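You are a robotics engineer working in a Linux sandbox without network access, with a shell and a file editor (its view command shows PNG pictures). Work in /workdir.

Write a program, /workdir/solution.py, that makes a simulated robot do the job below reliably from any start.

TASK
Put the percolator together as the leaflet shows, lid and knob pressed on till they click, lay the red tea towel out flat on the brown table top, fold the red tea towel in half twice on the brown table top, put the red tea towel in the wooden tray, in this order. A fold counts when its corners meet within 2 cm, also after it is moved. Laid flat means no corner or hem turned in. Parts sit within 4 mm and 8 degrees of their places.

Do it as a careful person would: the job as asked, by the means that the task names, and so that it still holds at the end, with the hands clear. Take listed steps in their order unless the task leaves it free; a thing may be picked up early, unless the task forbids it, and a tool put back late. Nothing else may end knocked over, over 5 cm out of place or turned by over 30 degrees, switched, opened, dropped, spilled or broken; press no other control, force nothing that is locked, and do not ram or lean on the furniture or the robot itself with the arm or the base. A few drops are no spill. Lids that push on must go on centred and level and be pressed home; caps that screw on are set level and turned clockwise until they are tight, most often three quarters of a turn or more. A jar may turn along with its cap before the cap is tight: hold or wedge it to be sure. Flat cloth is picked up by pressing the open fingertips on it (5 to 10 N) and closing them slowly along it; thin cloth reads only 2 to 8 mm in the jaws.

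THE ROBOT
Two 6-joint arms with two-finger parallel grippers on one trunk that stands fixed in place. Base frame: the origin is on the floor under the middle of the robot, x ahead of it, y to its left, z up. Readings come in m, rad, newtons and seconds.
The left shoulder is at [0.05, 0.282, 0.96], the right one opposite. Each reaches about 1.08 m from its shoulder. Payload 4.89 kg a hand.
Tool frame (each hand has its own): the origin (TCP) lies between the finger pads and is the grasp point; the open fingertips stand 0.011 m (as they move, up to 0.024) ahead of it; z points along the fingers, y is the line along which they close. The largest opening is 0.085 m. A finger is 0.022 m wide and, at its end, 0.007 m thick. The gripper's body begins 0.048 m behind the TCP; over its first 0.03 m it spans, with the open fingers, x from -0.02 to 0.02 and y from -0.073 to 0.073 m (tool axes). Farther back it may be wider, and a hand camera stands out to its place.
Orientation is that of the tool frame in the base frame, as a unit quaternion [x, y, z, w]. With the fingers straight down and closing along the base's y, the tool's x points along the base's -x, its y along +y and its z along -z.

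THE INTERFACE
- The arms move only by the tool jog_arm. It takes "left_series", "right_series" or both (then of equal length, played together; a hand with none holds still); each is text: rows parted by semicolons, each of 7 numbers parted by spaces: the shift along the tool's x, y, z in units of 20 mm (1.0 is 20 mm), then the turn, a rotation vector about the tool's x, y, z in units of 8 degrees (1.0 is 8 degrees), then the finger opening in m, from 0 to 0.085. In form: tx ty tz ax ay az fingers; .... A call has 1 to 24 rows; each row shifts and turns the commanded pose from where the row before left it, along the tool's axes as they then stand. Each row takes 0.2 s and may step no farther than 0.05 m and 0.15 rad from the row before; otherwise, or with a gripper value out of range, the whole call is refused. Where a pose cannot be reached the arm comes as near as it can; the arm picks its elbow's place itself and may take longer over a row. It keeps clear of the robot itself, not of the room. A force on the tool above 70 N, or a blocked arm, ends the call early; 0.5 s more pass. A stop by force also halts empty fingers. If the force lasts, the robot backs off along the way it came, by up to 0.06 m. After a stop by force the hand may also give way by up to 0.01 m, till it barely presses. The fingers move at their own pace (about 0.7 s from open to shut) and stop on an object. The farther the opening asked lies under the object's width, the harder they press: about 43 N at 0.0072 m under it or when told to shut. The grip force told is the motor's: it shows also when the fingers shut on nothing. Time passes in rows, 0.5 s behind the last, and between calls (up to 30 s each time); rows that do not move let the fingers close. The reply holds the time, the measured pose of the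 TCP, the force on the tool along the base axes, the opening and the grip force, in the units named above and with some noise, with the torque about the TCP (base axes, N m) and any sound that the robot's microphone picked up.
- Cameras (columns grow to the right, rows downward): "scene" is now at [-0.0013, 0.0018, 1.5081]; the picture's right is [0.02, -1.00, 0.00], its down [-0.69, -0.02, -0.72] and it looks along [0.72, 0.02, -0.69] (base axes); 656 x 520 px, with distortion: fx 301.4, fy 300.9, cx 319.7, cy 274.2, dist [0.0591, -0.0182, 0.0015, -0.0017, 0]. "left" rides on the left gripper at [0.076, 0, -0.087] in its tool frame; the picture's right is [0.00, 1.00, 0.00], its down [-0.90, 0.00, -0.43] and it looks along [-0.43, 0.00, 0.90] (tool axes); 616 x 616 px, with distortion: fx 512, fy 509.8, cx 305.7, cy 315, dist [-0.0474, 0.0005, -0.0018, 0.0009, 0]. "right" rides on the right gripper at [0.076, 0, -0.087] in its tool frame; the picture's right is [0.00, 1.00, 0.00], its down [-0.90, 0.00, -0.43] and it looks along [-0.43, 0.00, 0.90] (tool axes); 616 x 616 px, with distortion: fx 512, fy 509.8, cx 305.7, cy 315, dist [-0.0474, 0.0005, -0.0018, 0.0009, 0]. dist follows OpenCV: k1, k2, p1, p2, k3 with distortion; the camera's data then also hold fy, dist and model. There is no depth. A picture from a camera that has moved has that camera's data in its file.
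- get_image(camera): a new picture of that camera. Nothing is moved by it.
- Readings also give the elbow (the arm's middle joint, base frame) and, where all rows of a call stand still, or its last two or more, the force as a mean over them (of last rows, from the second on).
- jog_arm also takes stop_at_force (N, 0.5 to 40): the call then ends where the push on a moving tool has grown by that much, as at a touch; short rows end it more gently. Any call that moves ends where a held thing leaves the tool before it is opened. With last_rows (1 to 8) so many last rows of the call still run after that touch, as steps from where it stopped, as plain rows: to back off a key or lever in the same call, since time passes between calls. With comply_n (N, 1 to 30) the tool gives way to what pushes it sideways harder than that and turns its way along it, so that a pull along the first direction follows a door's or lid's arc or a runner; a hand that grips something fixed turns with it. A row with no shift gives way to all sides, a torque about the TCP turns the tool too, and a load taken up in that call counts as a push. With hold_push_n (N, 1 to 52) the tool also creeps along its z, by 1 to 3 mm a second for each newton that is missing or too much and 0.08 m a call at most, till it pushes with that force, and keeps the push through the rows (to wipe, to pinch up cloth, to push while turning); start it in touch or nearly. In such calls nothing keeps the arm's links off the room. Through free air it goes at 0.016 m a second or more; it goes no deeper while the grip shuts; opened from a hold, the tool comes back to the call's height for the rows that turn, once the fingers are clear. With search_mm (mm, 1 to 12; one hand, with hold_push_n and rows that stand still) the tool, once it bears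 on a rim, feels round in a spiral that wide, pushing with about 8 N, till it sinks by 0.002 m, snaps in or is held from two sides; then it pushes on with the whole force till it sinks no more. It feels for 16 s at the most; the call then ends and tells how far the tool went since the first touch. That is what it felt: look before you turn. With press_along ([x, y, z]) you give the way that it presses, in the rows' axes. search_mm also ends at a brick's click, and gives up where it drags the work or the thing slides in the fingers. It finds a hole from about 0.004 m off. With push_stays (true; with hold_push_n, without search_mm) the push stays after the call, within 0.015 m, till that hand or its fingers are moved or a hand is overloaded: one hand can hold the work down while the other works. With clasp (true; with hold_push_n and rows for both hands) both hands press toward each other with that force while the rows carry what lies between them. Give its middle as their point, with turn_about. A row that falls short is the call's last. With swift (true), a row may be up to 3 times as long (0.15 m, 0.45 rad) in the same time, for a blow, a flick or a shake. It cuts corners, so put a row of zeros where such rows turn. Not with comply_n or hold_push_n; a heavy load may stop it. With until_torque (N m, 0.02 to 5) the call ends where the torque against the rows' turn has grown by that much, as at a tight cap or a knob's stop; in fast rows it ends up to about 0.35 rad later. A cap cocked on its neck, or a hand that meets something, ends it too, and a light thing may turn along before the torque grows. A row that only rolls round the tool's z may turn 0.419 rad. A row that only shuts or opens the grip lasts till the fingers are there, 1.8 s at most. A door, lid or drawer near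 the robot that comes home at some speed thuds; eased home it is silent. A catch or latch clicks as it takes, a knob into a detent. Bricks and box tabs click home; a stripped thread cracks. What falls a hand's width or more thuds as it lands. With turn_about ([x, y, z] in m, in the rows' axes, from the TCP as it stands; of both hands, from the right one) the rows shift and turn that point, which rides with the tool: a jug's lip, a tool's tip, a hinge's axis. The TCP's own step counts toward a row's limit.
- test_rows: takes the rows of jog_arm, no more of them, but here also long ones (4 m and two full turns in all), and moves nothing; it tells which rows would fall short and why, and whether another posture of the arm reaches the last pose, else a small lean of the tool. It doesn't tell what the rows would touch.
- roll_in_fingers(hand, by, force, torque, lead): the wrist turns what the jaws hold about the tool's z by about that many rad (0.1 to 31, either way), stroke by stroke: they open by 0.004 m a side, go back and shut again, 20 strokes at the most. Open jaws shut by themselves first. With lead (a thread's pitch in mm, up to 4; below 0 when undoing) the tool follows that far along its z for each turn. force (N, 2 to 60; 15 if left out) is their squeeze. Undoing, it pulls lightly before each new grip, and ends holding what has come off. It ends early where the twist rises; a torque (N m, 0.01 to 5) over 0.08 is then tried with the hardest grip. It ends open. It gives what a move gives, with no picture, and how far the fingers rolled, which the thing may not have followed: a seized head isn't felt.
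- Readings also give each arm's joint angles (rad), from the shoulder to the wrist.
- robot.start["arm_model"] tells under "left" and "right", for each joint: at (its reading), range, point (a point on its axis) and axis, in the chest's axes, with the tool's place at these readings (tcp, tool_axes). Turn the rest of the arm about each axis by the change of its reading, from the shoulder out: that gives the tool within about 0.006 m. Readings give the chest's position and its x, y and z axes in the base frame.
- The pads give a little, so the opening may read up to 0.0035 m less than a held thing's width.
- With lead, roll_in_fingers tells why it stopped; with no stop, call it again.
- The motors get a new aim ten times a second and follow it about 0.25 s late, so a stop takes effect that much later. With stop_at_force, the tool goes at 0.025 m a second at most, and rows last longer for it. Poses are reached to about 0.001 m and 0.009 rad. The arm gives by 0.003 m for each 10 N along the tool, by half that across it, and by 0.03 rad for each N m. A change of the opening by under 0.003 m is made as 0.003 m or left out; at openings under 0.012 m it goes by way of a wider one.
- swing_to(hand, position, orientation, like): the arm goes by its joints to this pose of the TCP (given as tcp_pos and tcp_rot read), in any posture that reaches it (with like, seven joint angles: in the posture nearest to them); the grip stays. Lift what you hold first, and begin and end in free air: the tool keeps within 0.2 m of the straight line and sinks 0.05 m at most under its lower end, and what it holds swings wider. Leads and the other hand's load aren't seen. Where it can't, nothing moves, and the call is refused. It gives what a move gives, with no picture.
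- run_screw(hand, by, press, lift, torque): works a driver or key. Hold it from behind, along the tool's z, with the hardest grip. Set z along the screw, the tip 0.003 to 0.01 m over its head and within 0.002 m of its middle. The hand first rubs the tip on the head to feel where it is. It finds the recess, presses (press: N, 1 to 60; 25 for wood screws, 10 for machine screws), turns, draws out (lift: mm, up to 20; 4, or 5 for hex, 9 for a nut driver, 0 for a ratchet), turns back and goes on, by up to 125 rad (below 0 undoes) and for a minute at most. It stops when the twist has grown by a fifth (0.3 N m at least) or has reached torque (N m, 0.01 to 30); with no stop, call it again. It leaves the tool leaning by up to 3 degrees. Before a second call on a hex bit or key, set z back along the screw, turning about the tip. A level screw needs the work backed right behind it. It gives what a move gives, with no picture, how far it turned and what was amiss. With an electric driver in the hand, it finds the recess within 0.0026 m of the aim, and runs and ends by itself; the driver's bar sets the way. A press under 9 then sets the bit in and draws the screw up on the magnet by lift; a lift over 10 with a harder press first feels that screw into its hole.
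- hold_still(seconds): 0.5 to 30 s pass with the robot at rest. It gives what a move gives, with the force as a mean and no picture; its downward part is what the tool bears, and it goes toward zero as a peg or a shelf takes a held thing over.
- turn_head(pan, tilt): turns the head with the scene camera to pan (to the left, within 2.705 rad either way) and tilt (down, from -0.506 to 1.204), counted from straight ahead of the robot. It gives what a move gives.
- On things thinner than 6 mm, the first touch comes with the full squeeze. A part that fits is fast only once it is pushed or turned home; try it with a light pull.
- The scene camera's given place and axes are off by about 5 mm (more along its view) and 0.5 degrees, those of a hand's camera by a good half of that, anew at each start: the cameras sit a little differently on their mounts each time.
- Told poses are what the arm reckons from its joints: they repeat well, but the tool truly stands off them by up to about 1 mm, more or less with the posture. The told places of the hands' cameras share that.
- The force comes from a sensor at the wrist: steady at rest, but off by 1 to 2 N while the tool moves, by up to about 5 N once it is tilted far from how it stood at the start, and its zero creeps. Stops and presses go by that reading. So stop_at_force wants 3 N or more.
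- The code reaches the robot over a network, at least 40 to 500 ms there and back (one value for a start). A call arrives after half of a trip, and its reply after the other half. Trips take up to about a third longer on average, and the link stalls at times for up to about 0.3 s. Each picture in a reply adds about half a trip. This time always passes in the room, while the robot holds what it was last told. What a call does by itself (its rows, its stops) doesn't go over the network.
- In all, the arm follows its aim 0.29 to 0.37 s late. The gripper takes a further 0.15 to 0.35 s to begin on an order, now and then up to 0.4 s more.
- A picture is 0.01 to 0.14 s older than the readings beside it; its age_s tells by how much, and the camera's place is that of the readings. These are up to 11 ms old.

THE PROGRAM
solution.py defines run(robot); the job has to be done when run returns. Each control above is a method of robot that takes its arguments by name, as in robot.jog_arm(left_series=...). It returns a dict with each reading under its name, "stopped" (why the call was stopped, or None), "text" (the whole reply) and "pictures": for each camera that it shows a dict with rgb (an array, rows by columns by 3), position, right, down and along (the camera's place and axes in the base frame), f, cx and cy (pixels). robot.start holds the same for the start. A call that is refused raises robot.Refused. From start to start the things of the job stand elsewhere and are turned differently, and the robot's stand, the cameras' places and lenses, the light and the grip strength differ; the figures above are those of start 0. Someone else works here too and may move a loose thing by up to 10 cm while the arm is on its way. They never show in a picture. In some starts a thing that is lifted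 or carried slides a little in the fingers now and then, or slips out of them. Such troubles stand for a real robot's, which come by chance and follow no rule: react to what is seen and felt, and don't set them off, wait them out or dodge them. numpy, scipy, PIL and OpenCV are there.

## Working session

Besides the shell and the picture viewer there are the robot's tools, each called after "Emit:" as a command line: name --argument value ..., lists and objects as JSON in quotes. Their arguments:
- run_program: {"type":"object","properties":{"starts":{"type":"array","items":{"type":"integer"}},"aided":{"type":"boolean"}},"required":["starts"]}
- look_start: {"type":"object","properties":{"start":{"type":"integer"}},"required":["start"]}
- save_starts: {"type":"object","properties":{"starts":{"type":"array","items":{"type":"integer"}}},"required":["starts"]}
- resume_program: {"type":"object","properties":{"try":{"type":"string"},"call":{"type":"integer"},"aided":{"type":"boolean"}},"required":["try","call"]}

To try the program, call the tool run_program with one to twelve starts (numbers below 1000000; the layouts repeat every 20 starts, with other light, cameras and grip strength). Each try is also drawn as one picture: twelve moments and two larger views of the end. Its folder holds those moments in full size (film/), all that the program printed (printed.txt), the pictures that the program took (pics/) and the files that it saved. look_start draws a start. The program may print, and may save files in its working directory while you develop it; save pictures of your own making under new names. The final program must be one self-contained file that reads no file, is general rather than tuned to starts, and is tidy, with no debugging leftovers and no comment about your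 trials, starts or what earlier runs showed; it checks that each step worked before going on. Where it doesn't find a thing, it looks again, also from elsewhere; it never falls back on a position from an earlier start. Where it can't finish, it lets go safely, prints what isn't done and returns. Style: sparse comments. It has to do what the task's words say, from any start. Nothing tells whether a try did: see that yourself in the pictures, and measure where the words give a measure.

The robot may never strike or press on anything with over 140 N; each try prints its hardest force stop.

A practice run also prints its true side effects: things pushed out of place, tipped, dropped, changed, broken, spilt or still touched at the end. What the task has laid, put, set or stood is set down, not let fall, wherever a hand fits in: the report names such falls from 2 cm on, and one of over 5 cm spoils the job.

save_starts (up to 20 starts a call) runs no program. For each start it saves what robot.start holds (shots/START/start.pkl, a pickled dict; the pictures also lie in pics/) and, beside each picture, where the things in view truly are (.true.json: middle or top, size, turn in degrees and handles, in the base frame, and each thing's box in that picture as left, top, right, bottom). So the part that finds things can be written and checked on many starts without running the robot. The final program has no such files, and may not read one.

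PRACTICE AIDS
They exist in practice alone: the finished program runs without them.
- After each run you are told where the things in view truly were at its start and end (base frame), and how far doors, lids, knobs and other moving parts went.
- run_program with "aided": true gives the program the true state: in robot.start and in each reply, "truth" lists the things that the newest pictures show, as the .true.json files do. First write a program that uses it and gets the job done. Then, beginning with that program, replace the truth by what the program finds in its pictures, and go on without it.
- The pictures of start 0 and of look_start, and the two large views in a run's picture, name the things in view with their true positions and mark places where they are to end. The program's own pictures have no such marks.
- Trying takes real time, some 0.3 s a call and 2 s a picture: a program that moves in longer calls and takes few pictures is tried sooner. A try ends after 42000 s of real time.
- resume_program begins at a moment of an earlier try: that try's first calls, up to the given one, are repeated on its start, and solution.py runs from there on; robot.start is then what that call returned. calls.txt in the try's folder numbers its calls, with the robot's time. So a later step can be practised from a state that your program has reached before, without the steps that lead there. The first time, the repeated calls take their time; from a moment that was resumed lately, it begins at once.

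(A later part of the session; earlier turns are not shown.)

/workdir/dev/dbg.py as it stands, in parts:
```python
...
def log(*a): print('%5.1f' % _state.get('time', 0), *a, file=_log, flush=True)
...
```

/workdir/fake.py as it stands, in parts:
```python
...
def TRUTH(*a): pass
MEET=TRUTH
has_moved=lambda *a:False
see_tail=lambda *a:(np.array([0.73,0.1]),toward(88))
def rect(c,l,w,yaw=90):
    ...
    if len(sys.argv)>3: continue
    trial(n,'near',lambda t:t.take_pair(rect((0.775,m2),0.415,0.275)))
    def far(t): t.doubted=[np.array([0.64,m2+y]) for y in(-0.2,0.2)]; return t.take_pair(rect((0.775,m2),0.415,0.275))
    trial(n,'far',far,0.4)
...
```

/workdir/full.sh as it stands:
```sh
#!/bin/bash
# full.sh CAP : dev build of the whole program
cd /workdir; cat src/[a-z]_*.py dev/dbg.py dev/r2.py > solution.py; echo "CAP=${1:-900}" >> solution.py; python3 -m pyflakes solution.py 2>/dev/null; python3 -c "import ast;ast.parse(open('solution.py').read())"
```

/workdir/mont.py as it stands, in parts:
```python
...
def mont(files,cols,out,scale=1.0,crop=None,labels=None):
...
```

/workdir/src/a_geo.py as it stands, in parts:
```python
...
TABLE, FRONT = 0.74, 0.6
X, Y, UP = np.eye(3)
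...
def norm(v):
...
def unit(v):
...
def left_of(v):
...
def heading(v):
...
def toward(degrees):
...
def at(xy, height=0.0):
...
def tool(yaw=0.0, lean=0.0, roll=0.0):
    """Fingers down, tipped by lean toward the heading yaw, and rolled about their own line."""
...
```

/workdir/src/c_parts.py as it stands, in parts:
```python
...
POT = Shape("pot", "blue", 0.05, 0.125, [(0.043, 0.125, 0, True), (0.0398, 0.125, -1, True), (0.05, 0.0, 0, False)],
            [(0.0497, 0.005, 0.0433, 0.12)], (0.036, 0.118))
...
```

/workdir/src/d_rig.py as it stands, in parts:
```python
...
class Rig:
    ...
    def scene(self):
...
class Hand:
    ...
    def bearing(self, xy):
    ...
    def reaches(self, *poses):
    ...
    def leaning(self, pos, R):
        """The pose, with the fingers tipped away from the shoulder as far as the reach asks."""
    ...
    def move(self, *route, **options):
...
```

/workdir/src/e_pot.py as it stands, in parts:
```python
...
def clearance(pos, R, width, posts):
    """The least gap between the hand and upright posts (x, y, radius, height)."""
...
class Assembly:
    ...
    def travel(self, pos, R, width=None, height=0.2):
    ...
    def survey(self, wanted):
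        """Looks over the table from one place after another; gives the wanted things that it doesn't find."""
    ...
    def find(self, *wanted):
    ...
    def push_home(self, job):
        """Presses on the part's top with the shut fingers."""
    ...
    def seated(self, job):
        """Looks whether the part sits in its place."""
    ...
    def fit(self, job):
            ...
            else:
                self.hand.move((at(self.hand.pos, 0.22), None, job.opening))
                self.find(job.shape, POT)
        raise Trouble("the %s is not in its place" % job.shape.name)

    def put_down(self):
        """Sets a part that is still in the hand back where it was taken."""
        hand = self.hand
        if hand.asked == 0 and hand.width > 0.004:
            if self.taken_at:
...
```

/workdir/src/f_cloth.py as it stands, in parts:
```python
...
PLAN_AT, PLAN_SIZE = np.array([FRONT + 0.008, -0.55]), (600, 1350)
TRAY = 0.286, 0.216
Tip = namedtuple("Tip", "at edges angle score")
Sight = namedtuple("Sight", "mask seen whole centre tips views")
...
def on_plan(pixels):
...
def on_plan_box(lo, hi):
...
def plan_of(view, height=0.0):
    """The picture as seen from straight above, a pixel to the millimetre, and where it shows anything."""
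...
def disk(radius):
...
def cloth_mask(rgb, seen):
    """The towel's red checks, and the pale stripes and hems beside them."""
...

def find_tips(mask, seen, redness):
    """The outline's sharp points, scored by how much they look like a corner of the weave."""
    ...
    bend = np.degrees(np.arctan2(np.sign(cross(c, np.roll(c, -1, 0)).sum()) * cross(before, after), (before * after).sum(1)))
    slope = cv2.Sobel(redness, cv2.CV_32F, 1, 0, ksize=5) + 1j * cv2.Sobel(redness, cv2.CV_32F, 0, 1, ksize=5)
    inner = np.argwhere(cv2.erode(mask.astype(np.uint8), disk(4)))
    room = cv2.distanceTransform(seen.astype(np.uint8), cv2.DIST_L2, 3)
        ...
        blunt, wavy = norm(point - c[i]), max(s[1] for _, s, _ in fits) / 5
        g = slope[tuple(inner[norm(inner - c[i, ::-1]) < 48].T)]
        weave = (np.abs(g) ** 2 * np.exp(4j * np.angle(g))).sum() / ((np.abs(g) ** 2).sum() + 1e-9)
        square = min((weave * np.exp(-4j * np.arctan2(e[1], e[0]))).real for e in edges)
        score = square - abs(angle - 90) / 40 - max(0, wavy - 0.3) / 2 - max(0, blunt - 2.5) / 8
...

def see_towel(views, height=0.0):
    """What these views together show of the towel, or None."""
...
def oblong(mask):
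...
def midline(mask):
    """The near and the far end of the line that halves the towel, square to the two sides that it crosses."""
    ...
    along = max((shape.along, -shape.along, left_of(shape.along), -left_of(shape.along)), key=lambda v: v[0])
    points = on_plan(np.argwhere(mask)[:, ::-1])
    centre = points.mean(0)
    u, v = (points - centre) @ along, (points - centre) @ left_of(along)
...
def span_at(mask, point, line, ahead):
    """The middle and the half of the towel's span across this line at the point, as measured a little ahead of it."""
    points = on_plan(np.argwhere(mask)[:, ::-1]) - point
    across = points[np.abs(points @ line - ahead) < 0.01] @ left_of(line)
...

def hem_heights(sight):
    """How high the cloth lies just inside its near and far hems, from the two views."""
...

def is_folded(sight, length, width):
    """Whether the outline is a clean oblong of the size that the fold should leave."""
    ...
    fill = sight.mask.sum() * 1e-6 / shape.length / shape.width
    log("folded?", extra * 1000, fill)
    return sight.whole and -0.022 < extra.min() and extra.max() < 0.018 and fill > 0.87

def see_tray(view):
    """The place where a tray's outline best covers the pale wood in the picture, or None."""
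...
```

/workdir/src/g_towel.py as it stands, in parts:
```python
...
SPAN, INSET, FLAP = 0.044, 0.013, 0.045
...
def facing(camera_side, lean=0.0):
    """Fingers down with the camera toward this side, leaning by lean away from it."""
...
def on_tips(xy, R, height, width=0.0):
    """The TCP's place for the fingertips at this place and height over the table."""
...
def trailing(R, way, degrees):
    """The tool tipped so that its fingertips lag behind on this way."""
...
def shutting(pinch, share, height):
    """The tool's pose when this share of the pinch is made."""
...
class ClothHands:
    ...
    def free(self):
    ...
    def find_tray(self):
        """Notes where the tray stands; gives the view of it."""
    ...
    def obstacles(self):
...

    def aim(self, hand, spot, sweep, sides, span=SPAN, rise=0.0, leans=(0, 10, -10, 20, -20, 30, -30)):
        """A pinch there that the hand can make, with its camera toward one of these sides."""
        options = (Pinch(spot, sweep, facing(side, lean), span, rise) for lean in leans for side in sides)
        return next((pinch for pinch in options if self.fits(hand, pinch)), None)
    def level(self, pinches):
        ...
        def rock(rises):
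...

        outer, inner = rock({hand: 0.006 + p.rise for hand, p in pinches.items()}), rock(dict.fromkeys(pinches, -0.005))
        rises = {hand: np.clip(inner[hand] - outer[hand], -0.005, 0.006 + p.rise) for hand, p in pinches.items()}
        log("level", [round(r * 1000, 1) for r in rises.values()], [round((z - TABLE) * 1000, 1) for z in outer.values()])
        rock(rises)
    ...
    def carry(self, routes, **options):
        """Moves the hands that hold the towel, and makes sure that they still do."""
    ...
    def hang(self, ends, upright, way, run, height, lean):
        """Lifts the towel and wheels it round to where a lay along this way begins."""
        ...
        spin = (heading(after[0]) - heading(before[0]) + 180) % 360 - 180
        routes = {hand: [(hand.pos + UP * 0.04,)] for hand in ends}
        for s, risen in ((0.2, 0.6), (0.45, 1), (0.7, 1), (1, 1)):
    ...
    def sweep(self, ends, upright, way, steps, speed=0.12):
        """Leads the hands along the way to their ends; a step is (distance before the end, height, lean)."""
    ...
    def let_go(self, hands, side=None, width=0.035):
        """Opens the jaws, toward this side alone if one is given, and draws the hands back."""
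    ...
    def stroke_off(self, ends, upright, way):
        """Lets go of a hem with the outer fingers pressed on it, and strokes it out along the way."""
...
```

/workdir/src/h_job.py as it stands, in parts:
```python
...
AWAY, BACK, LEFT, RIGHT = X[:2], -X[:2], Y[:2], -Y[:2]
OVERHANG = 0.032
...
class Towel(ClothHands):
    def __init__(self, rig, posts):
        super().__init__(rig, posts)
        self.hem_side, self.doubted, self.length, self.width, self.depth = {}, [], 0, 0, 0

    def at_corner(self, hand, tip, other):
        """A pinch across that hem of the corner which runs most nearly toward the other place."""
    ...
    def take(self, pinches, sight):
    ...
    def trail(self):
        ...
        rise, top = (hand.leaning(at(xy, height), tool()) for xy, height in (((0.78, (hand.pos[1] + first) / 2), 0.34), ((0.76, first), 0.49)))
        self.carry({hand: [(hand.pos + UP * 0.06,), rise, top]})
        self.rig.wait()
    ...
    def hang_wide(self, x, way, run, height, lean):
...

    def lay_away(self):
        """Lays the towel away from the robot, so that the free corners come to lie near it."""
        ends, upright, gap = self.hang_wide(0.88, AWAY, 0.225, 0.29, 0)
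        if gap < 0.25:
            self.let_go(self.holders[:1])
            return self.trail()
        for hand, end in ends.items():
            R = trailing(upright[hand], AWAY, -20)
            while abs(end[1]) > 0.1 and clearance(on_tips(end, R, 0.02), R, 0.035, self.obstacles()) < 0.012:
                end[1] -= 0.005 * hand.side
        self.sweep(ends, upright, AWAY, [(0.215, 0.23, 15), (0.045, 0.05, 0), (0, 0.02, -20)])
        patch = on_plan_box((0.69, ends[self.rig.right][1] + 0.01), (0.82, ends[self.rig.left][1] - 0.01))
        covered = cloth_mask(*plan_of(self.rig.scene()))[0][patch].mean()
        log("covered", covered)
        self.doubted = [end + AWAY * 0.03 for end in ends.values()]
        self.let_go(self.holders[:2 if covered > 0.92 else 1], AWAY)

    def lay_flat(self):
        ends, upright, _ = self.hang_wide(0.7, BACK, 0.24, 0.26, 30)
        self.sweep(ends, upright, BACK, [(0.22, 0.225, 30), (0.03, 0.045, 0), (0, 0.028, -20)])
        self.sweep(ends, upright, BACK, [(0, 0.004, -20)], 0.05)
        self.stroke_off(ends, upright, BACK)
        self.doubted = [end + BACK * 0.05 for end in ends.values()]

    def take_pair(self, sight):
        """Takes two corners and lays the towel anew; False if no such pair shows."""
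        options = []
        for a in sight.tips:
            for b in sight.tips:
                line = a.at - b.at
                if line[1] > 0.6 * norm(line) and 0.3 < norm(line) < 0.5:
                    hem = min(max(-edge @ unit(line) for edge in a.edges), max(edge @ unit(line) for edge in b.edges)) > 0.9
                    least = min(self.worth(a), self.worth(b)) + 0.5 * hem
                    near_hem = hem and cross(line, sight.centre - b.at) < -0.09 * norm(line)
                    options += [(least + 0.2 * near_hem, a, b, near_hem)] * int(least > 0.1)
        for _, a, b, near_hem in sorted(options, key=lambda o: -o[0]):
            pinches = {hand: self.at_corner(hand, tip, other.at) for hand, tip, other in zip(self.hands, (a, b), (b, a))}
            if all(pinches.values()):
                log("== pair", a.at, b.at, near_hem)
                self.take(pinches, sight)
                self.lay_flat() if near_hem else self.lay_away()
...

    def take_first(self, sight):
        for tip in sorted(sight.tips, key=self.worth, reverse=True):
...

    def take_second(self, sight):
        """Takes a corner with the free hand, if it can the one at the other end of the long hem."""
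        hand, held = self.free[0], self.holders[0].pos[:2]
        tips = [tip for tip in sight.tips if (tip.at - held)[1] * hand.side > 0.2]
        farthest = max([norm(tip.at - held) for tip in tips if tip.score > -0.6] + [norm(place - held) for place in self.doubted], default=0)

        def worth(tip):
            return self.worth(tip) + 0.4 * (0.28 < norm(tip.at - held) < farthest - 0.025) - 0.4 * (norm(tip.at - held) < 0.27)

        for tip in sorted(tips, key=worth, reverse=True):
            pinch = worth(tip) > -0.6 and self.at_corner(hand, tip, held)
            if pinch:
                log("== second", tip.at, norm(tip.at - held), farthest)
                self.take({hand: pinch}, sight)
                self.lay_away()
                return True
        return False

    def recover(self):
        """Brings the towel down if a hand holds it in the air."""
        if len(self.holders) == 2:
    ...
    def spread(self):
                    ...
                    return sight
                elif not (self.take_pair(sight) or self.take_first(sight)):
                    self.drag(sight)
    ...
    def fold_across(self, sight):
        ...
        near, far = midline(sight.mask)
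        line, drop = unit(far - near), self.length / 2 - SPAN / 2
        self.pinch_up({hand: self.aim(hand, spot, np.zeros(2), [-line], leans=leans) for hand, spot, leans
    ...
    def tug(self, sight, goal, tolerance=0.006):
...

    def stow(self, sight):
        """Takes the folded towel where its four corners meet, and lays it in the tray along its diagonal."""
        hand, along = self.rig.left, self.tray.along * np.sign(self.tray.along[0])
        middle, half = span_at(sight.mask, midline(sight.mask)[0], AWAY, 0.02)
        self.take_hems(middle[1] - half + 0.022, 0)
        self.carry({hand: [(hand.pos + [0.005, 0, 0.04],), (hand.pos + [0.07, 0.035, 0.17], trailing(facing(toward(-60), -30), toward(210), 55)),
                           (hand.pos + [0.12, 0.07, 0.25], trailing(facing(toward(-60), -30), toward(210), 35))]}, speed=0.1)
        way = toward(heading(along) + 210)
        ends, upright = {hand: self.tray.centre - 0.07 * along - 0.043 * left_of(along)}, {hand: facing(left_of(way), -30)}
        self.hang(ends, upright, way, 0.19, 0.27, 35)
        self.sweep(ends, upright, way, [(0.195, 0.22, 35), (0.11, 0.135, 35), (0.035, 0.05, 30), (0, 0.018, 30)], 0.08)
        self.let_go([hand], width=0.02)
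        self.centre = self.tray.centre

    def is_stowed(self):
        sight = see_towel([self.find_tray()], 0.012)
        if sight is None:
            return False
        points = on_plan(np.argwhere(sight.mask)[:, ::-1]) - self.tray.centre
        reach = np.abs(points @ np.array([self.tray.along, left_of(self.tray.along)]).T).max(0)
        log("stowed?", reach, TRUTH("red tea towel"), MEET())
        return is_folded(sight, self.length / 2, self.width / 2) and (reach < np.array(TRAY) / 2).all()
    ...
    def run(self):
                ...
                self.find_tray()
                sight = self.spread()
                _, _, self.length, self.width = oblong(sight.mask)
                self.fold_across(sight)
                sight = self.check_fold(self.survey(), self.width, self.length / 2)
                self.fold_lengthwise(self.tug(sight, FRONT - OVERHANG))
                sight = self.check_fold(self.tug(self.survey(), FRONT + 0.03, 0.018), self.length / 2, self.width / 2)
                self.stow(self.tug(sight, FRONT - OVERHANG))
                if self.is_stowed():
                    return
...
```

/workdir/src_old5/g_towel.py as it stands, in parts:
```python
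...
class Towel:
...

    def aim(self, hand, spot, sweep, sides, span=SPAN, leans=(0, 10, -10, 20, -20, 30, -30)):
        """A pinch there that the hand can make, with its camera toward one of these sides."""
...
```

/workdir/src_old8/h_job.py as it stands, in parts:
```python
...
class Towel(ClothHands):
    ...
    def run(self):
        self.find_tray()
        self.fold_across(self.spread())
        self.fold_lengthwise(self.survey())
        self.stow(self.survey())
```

```bash
cd /workdir; for f in $(grep -l "out of reach" runs/033_start1*/log.txt); do echo $f; grep -v "  pic " $f | grep -B2 "out of reach" | cut -c1-230; done
```

```text
runs/033_start101/log.txt
323.3 shut [(array([0.908 , 0.184 , 0.7648]), 6.0, array([ 5., -4., 12.]))] {'own_corners': [[0.884, 0.201, 0.741], [0.804, 0.068, 0.741], [0.759, -0.132, 0.741], [0.879, -0.204, 0.747]], 'lies_open': 0.32, 'top_z': 0.784} 
325.3 lifted [(array([0.9054, 0.185 , 0.7691]), 6.0, array([ 0., -2.,  0.]))] {'own_corners': [[0.881, 0.201, 0.741], [0.804, 0.067, 0.741], [0.759, -0.132, 0.741], [0.879, -0.204, 0.747]], 'lies_open': 0.32, 'top_z': 0.784} 
326.6   !! 190 ['left hand out of reach, approached as far as the arm can: row 2 (row 2: joint 3 at its end (1 is at the shoulder); short by 0.023 m and 0.0 rad)']
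--
384.8 over [(array([0.9038, 0.1652, 0.7696]), 44.1, array([0., 0., 0.]))] {'own_corners': [[0.87, 0.186, 0.741], [0.792, 0.055, 0.741], [0.797, -0.201, 0.741], [0.883, -0.215, 0.761]], 'lies_open': 0.32, 'top_z': 0.787} 
390.1 level [np.float64(-2.6)] [np.float64(2.2)]
396.7   !! 227 ['left hand out of reach, approached as far as the arm can: row 15 (row 15: joint 3 at its end (1 is at the shoulder); short by 0.001 m and 0.017 rad)']
398.3   !! 228 ['left hand out of reach, approached as far as the arm can: row 1 (row 1: joint 3 at its end (1 is at the shoulder); short by 0.007 m and 0.07 rad)']
400.2   !! 229 ['left hand out of reach, approached as far as the arm can: row 5 (row 5: joint 3 at its end (1 is at the shoulder); short by 0.0 m and 0.0 rad)']
400.2 shut [(array([0.9203, 0.1655, 0.7655]), 6.0, array([-2.,  0., 11.]))] {'own_corners': [[0.9, 0.188, 0.741], [0.808, 0.065, 0.741], [0.797, -0.201, 0.741], [0.883, -0.215, 0.761]], 'lies_open': 0.31, 'top_z': 0.787} 
402.1 lifted [(array([0.9198, 0.1659, 0.7706]), 3.9, array([-0., -0.,  0.]))] {'own_corners': [[0.9, 0.189, 0.741], [0.808, 0.065, 0.741], [0.797, -0.201, 0.741], [0.883, -0.215, 0.761]], 'lies_open': 0.31, 'top_z': 0.787} 
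403.5   !! 233 ['left hand out of reach, approached as far as the arm can: row 2 (row 2: joint 3 at its end (1 is at the shoulder); short by 0.022 m and 0.0 rad)']
--
412.6 down [(array([0.9197, 0.1667, 0.7781]), 3.9, array([0., 0., 0.]))] {'own_corners': [[0.903, 0.189, 0.742], [0.811, 0.065, 0.741], [0.8, -0.197, 0.741], [0.895, -0.212, 0.751]], 'lies_open': 0.31, 'top_z': 0.785} 
415.7 opened [(array([0.9198, 0.1667, 0.7781]), 35.1, array([-0.,  0.,  0.]))] {'own_corners': [[0.895, 0.189, 0.741], [0.811, 0.065, 0.741], [0.8, -0.197, 0.741], [0.895, -0.212, 0.751]], 'lies_open': 0.33, 'top_z': 0.777} 
417.2   !! 243 ['left hand out of reach, approached as far as the arm can: row 3 (row 3: joint 3 at its end (1 is at the shoulder); short by 0.008 m and 0.0 rad)']
runs/033_start109/log.txt
452.4 stroked [(array([ 0.6443, -0.0537,  0.7686]), 0.0, array([ -0., -42.,  22.]))] {'own_corners': [[0.632, -0.012, 0.744], [0.631, -0.01, 0.759], [0.627, 0.068, 0.741], [0.691, -0.084, 0.742]], 'lies_open': 0.3, 'top_z': 0.774}
452.4 down [(array([ 0.6233, -0.1291,  0.7588]), 3.2, array([ -1.,  41., -12.]))] {'own_corners': [[0.632, -0.012, 0.744], [0.631, -0.01, 0.759], [0.627, 0.068, 0.741], [0.691, -0.084, 0.742]], 'lies_open': 0.3, 'top_z': 0.774} ME
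456.7   !! 241 ["left hand out of reach, approached as far as the arm can: row 1 (row 1: the arm can't take that pose from this posture; short by 0.0 m and 0.087 rad)"]
```

```bash
cd /workdir; cp -r src src_old10; python3 - <<'E'
s=open('src/f_cloth.py').read()
s=s.replace("TRAY = 0.286, 0.216\n","TRAY, LENGTH, WIDTH = (0.286, 0.216), 0.417, 0.277\n")
s=s.replace('''    slope = cv2.Sobel(redness, cv2.CV_32F, 1, 0, ksize=5) + 1j * cv2.Sobel(redness, cv2.CV_32F, 0, 1, ksize=5)
    inner =''','''    slope = slope_of(redness)
    inner =''')
s=s.replace('''        g = slope[tuple(inner[norm(inner - c[i, ::-1]) < 48].T)]
        weave = (np.abs(g) ** 2 * np.exp(4j * np.angle(g))).sum() / ((np.abs(g) ** 2).sum() + 1e-9)
''','''        weave = weave_of(slope[tuple(inner[norm(inner - c[i, ::-1]) < 48].T)])
''')
s=s.replace('''def find_tips(''','''def slope_of(image):
    return cv2.Sobel(image, cv2.CV_32F, 1, 0, ksize=5) + 1j * cv2.Sobel(image, cv2.CV_32F, 0, 1, ksize=5)


def weave_of(slopes):
    """The checks' direction as a complex number with four times its angle; the longer, the clearer it is."""
    return (np.abs(slopes) ** 2 * np.exp(4j * np.angle(slopes))).sum() / ((np.abs(slopes) ** 2).sum() + 1e-9)


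def find_tips(''')
s=s.replace('''def see_towel(''','''def points_of(mask):
    return on_plan(np.argwhere(mask)[:, ::-1])


def blunt_tip(sight, way):
    """The towel's farthest point along this way, taken for a poor corner."""
    points = points_of(sight.mask)
    reach = points @ unit(way)
    return Tip(points[reach > reach.max() - 0.002].mean(0), list(toward(heading(way) + np.array([135, 225]))), 90, -0.5)


def see_towel(''')
s=s.replace("on_plan(np.argwhere(mask)[:, ::-1]) - point","points_of(mask) - point").replace("    points = on_plan(np.argwhere(mask)[:, ::-1])\n    centre","    points = points_of(mask)\n    centre")
a=s.index('def hem_heights('); b=s.index('def is_folded(')
s=s[:a]+'''def four_corners(sight):
    """The tips at the near left, near right, far left and far right of a towel that lies mostly open from left to right, or None."""
    shape = oblong(sight.mask)
    if sight.mask.sum() * 1e-6 < 0.6 * LENGTH * WIDTH or shape.length < 0.33 or abs(shape.along[1]) < 0.8:
        return None
    left = shape.along * np.sign(shape.along[1])
    blunt = [blunt_tip(sight, side * left + near * left_of(left)) for near in (1, -1) for side in (1, -1)]
    return [max([b] + [tip for tip in sight.tips if norm(tip.at - b.at) < 0.03], key=lambda tip: tip.score) for b in blunt]


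def lies_flat(sight):
    """Whether the towel shows at its full size, square, and with four clean corners."""
    tips = sight.whole and four_corners(sight)
    if not tips:
        return False
    a, b, c, d = (tip.at for tip in tips)
    shown = sight.mask.sum() * 1e-6 / LENGTH / WIDTH
    log("flat?", round(shown, 3), norm([a - b, c - d, a - c, b - d, a - d, b - c]), [(round(t.angle), round(t.score, 2)) for t in tips], TRUTH("red tea towel"))
    return (shown > 0.94 and norm([a - b, c - d]).min() > LENGTH - 0.014 and norm([a - c, b - d]).min() > WIDTH - 0.014
            and abs(norm(a - d) - norm(b - c)) < 0.02 and all(tip.score > -0.45 and abs(tip.angle - 90) < 20 for tip in tips))


'''+s[b:]
s=s.replace('''    log("folded?", extra * 1000, fill)
''','''    log("folded?", extra * 1000, round(fill, 3), SPANS(sight), TRUTH("red tea towel"), MEET())
''')
open('src/f_cloth.py','w').write(s)

s=open('src/g_towel.py').read()
s=s.replace('''        rises = {hand: np.clip(inner[hand] - outer[hand], -0.005, 0.006 + p.rise) for hand, p in pinches.items()}
''','''        rises = {}
        for hand, p in pinches.items():
            rise = np.clip(inner[hand] - outer[hand], -0.005, 0.006)
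            rises[hand] = next((r for r in (rise, rise / 2, rise / 4) if hand.reaches(shutting(p._replace(rise=r), 1, 0.02))), 0)
''')
s=s.replace("rock({hand: 0.006 + p.rise for hand, p in pinches.items()})","rock(dict.fromkeys(pinches, 0.006))")
s=s.replace("routes = {hand: [(hand.pos + UP * 0.04,)] for hand in ends}","routes = {hand: [hand.leaning(hand.pos + UP * 0.04, hand.R)] for hand in ends}")
s=s.replace("def aim(self, hand, spot, sweep, sides, span=SPAN, rise=0.0, leans","def aim(self, hand, spot, sweep, sides, span=SPAN, leans").replace("facing(side, lean), span, rise) for","facing(side, lean), span, 0) for")
open('src/g_towel.py','w').write(s)

s=open('src/h_job.py').read()
s=s.replace("self.hem_side, self.doubted, self.length, self.width, self.depth = {}, [], 0, 0, 0","self.hem_side, self.doubted, self.depth = {}, [], 0")
s=s.replace("self.carry({hand: [(hand.pos + UP * 0.06,), rise, top]})","self.carry({hand: [hand.leaning(hand.pos + UP * 0.06, hand.R), rise, top]})")
a=s.index('    def lay_away(self'); b=s.index('    def take_first(self')
s=s[:a]+'''    def lay_away(self):
        """Draws the towel up over the table's edge, so that its free corners come to lie flat and near."""
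        left, right = self.hands
        ends, upright, gap = self.hang_wide(0.895, AWAY, 0.335, 0.29, 0)
        if gap < 0.25:
            self.let_go(self.holders[:1])
            return self.trail()
        for hand, end in ends.items():
            R = trailing(upright[hand], AWAY, -20)
            while abs(end[1]) > 0.1 and clearance(on_tips(end, R, 0.02), R, 0.035, self.obstacles()) < 0.012:
                end[1] -= 0.005 * hand.side
        self.sweep(ends, upright, AWAY, [(0.325, 0.12, 10), (0.25, 0.055, 10), (0.045, 0.04, 0), (0, 0.02, -20)])
        mask, redness = cloth_mask(*plan_of(self.rig.scene()))
        covered = mask[on_plan_box((0.69, ends[right][1] + 0.01), (0.83, ends[left][1] - 0.01))].mean()
        upper = on_plan_box((0.75, ends[right][1] + 0.07), (0.88, ends[left][1] - 0.07))
        weave = weave_of(slope_of(redness)[upper][cv2.erode(mask.astype(np.uint8), disk(4))[upper] > 0])
        log("covered", round(covered, 2), np.round(weave, 2), TRUTH("red tea towel"))
        self.doubted = [end + AWAY * 0.02 for end in ends.values()]
        # Held by a diagonal, it lies double: the hand that stays is the one to which the upper layer's long hem runs.
        self.let_go(self.hands if gap < 0.395 and covered > 0.78 else [left if weave.imag < 0 else right], AWAY)

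    def lay_flat(self):
        ends, upright, _ = self.hang_wide(0.7, BACK, 0.24, 0.26, 30)
        self.sweep(ends, upright, BACK, [(0.22, 0.225, 30), (0.03, 0.045, 0), (0, 0.028, -20)])
        self.sweep(ends, upright, BACK, [(0, 0.004, -20)], 0.05)
        self.stroke_off(ends, upright, BACK)
        self.doubted = [end + BACK * 0.045 for end in ends.values()]

    def take_hem(self, sight):
        """Takes a towel that lies mostly open by the better of its long hems, and lays it anew; False if it can't."""
        tips = four_corners(sight)
        if not tips:
            return False
        near, far = tips[:2], tips[2:]
        if sight.mask.sum() * 1e-6 > 0.93 * LENGTH * WIDTH:
            self.doubted = []
        clean = min(map(self.worth, near)) > -0.15 and norm(near[0].at - near[1].at) > LENGTH - 0.045
        for pair in [near] if clean else sorted((near, far), key=lambda pair: -min(map(self.worth, pair))):
            pinches = {hand: self.at_corner(hand, tip, other.at) for hand, tip, other in zip(self.hands, pair, pair[::-1])}
            if all(pinches.values()):
                log("== hem", pair is near, clean, [(t.at, round(t.score, 2)) for t in tips])
                self.take(pinches, sight)
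                self.lay_flat() if clean else self.lay_away()
                return True
        return False

'''+s[b:]
a=s.index('    def take_second(self'); b=s.index('    def recover(self')
s=s[:a]+'''    def take_second(self, sight):
        """Takes a corner with the free hand, if it can the one at the other end of the long hem."""
        hand, held = self.free[0], self.holders[0].pos[:2]
        blunt = blunt_tip(sight, LEFT * hand.side + BACK * 1.6 * (held[0] > 0.82))
        tips = [tip for tip in sight.tips + [blunt] if (tip.at - held)[1] * hand.side > 0.2]
        farthest = norm(points_of(sight.mask) - held).max()

        def worth(tip):
            return self.worth(tip) + 0.4 * (0.28 < norm(tip.at - held) < farthest - 0.025) - 0.6 * (norm(tip.at - held) < 0.27)

        for tip in sorted(tips, key=worth, reverse=True):
            pinch = worth(tip) > -0.6 and self.at_corner(hand, tip, held)
            if pinch:
                log("== second", tip.at, round(tip.score, 2), round(norm(tip.at - held), 3), round(farthest, 3))
                self.take({hand: pinch}, sight)
                self.lay_away()
                return True
        return False

'''+s[b:]
s=s.replace("self.take_pair(sight)","self.take_hem(sight)")
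s=s.replace("self.length / 2 - SPAN / 2","LENGTH / 2 - SPAN / 2").replace("self.length","LENGTH").replace("self.width","WIDTH")
s=s.replace('''                sight = self.spread()
                _, _, LENGTH, WIDTH = oblong(sight.mask)
                self.fold_across(sight)
''','''                self.fold_across(self.spread())
''')
s=s.replace("points = on_plan(np.argwhere(sight.mask)[:, ::-1]) - self.tray.centre","points = points_of(sight.mask) - self.tray.centre")
s=s.replace('''        log("stowed?", reach, TRUTH("red tea towel"), MEET())''','''        log("stowed?", reach)''')
open('src/h_job.py','w').write(s)

s=open('src/e_pot.py').read()
s=s.replace('''                self.hand.move((at(self.hand.pos, 0.22), None, job.opening))
                self.find(job.shape, POT)
''','''                self.hand.move((at(self.hand.pos, 0.22), None, job.opening))
                if taken and self.survey([job.shape]):
                    pot = self.places[POT.name]
                    self.travel(at(pot, 0.21), tool(self.hand.bearing(pot), 10), job.opening)
                    if self.seated(job):
                        return self.push_home(job) if job.clicks else None
                self.find(job.shape, POT)
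''')
open('src/e_pot.py','w').write(s)
s=open('dev/dbg.py').read()
s+='''def SPANS(sight):
    near, far = midline(sight.mask); line = unit(far - near); side = left_of(line); mid = (near + far) / 2
    w = [2 * span_at(sight.mask, p, line, a)[1] for p, a in ((near, 0.025), (mid, 0), (far, -0.025))]
    d = [2 * span_at(sight.mask, mid, side, a)[1] for a in (w[1] / 2 - 0.028, 0, 0.028 - w[1] / 2)]
    return 'W', np.round(np.array(w) * 1000), 'D', np.round(np.array(d) * 1000)
'''
open('dev/dbg.py','w').write(s)
s=open('fake.py').read()
s=s.replace("t.take_pair","t.take_hem").replace("MEET=TRUTH","MEET=SPANS=TRUTH").replace("t.take_hem(rect((0.775,m2),0.415,0.275))","t.take_hem(rect((0.775,m2),0.415,0.245))")
s=s.replace("np.array([0.64,m2+y])","np.array([0.65,m2+y])")
open('fake.py','w').write(s)
E
cat > t18.py <<'E'
# weave sign at 'covered' against the truth
exec(open('sv.py').read().split("if __name__")[0])
ims=[];labels=[]
for run in sorted(os.path.basename(r) for r in glob.glob('runs/'+sys.argv[1]+'_*')):
    gap=0
    for e in events(run):
        if e['what']=='taut': gap=float(e['line'].split()[2])
        if e['what']=='covered':
            v=view_of(run,e['pics'][-1]); rgb,sh=plan_of(v); mask,red=cloth_mask(rgb,sh)
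            up=on_plan_box((0.75,-0.13),(0.88,0.13)); w=weave_of(slope_of(red)[up][cv2.erode(mask.astype(np.uint8),disk(4))[up]>0])
            if gap>0.395 or float(e['line'].split()[2])<0.78: ims.append(plan_pic([v])[130:,:]); labels.append('%s %.0f gap %.2f %s %.2f'%(run[-3:],e['t'],gap,'L' if w.imag<0 else 'R',w.imag))
mont(ims,6,'v/a.png',1600/6/620,labels=labels)
E
python3 t18.py 033; python3 fake.py 3 6 2>&1 | cut -c1-230
```

```text
3 fold1 None t=24 (0.043, 'left', [0.827, 0.096, 0.772], 95) gap (0.088, 48, 36, 4) 0 [] []
3 fold1r None t=24 (0.045, 'left', [0.824, 0.093, 0.772], 95) gap (0.037, 47, 36, 4) 0 [] []
3 tug True t=11 (0.214, 'left', [0.684, -0.027, 0.762], 177) gap (0.335, 48, 5, 3) 0 [] []
3 fold2 None t=45 (0.067, 'right', [0.766, -0.151, 0.798], 179) gap (0.092, 0, 20, 40) 0 [] []
3 stow None t=30 (0.009, 'left', [0.797, 0.323, 0.786], -78) gap (0.24, 19, 5, 17) 0 [] []
3 near True t=37 (0.044, 'left', [0.708, 0.193, 0.769], 90) gap (0.22, 48, 48, 22) 0 [] []
3 far True t=41 (0.038, 'left', [0.708, 0.2, 0.769], 90) gap (0.22, 48, 48, 22) 0 [] []
3 first ('left', True) t=69 (0.012, 'right', [0.891, -0.195, 0.787], -90) gap (0.163, 14, 48, 23) 0 [] []
3 first ('right', True) t=69 (0.012, 'right', [0.891, -0.195, 0.787], -90) gap (0.194, 48, 6, 22) 0 [] []
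3 drag None t=20 (0.024, 'left', [0.745, 0.2, 0.785], -180) gap (0.163, 14, 48, 12) 0 [] []
6 fold1 None t=24 (0.142, 'right', [0.819, -0.141, 0.773], 92) gap (0.088, 48, 36, 4) 0 [] []
6 fold1r None t=24 (0.156, 'right', [0.827, -0.134, 0.772], 94) gap (0.037, 47, 36, 4) 0 [] []
6 tug True t=11 (0.261, 'left', [0.684, -0.027, 0.762], 177) gap (0.335, 48, 5, 3) 0 [] []
6 fold2 None t=45 (0.067, 'right', [0.766, -0.151, 0.798], 179) gap (0.092, 0, 20, 40) 0 [] []
6 stow None t=32 (0.009, 'left', [0.843, 0.497, 0.786], -101) gap (0.24, 19, 5, 17) 0 [] []
6 near True t=37 (0.073, 'right', [0.708, -0.193, 0.769], -90) gap (0.22, 48, 48, 22) 0 [] []
6 far True t=41 (0.071, 'right', [0.708, -0.2, 0.769], -90) gap (0.22, 48, 48, 22) 0 [] []
6 first ('left', True) t=69 (0.012, 'right', [0.891, -0.195, 0.787], -90) gap (0.163, 14, 48, 23) 0 [] []
6 first ('right', True) t=69 (0.012, 'right', [0.891, -0.195, 0.787], -90) gap (0.194, 48, 6, 22) 0 [] []
6 drag None t=20 (0.186, 'left', [0.745, 0.2, 0.785], -180) gap (0.163, 14, 48, 12) 0 [] []
```

View /workdir/v/a.png

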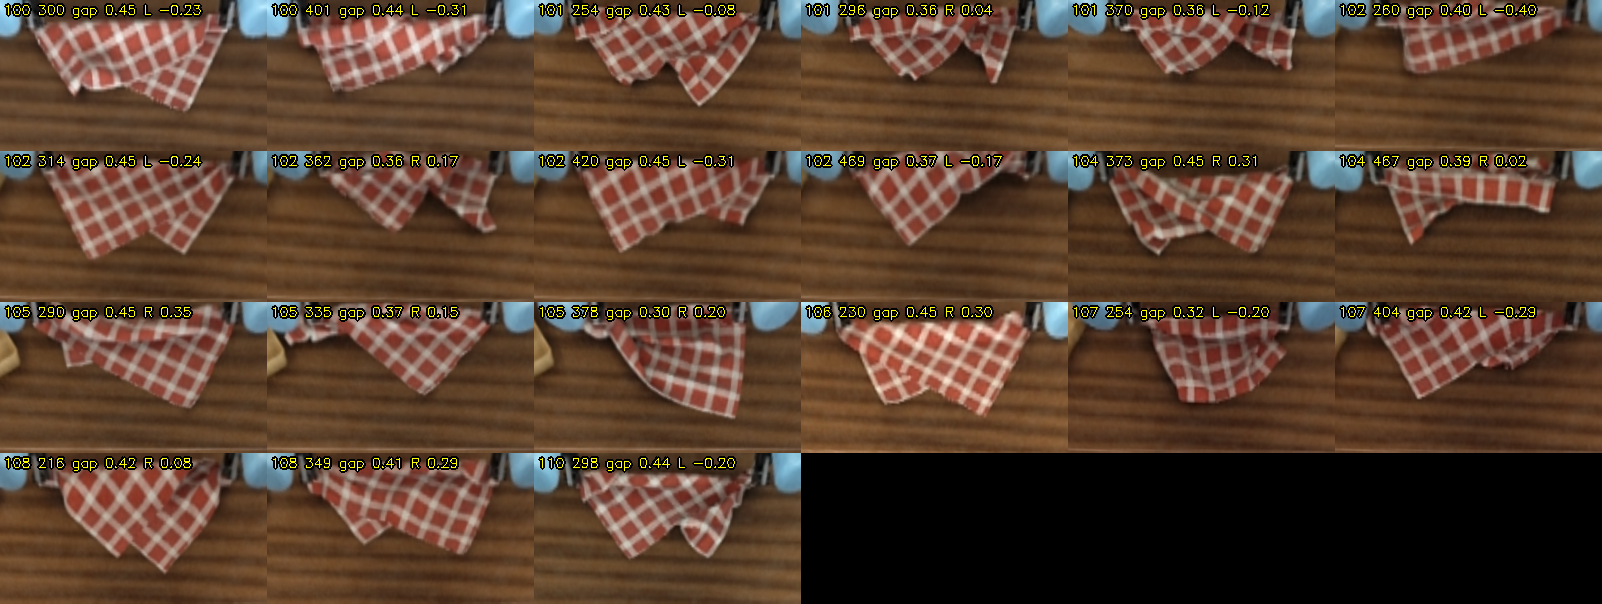

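```bash
cd /workdir; python3 - <<'E'
s=open('src/h_job.py').read()
a=s.index('    def stow(self'); b=s.index('    def is_stowed(self')
s=s[:a]+'''    def stow(self, sight):
        """Takes the folded towel where its four corners meet, and lays it in the tray along its diagonal."""
        hand, hanging = self.rig.left, facing(toward(-60), -30)
        middle, half = span_at(sight.mask, midline(sight.mask)[0], AWAY, 0.02)
        self.take_hems(middle[1] - half + 0.022, 0)
        self.carry({hand: [(hand.pos + [0.005, 0, 0.04],), (hand.pos + [0.07, 0.035, 0.17], trailing(hanging, toward(210), 55)),
                           (hand.pos + [0.12, 0.07, 0.25], trailing(hanging, toward(210), 35))]}, speed=0.1)
        for _ in range(2):
            along = self.tray.along * np.sign(self.tray.along[0])
            way = toward(heading(along) + 210)
            ends, upright = {hand: self.tray.centre - 0.07 * along - 0.043 * left_of(along)}, {hand: facing(left_of(way), -30)}
            self.hang(ends, upright, way, 0.19, 0.27, 35)
            tray = see_tray(self.rig.scene())
            if tray is None or norm(tray.centre - self.tray.centre) < 0.03:
                break
            self.tray = tray
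        self.sweep(ends, upright, way, [(0.195, 0.22, 35), (0.11, 0.135, 35), (0.035, 0.05, 30), (0, 0.018, 30)], 0.08)
        self.let_go([hand], width=0.02)
        self.centre = self.tray.centre

'''+s[b:]
s=s.replace('''                self.stow(self.tug(sight, FRONT - OVERHANG))
''','''                sight = self.tug(sight, FRONT - OVERHANG)
                self.find_tray()
                self.stow(sight)
''')
open('src/h_job.py','w').write(s)
s=open('fake.py').read()
s=s.replace("has_moved=lambda *a:False","has_moved=lambda *a:False\nsee_tray=lambda *a:None")
open('fake.py','w').write(s)
E
ONLY="stow first near far" python3 fake.py 3 2>&1 | cut -c1-200; ONLY="first far" python3 fake.py 9 ; ./full.sh 800
```

```text
3 stow None t=30 (0.009, 'left', [0.797, 0.323, 0.786], -78) gap (0.24, 19, 5, 17) 0 [] []
3 near True t=37 (0.044, 'left', [0.708, 0.193, 0.769], 90) gap (0.22, 48, 48, 22) 0 [] []
3 far True t=41 (0.038, 'left', [0.708, 0.2, 0.769], 90) gap (0.22, 48, 48, 22) 0 [] []
3 first ('left', True) t=69 (0.012, 'right', [0.891, -0.195, 0.787], -90) gap (0.163, 14, 48, 23) 0 [] []
3 first ('right', True) t=69 (0.012, 'right', [0.891, -0.195, 0.787], -90) gap (0.194, 48, 6, 22) 0 [] []
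9 far True t=41 (0.015, 'left', [0.69, 0.194, 0.772], 90) gap (0.22, 48, 48, 22) 0 [] []
9 first ('left', True) t=69 (0.015, 'right', [0.887, -0.192, 0.785], -90) gap (0.163, 14, 48, 23) 0 [] []
9 first ('right', True) t=69 (0.015, 'right', [0.887, -0.192, 0.785], -90) gap (0.209, 48, 6, 22) 0 [] []
```

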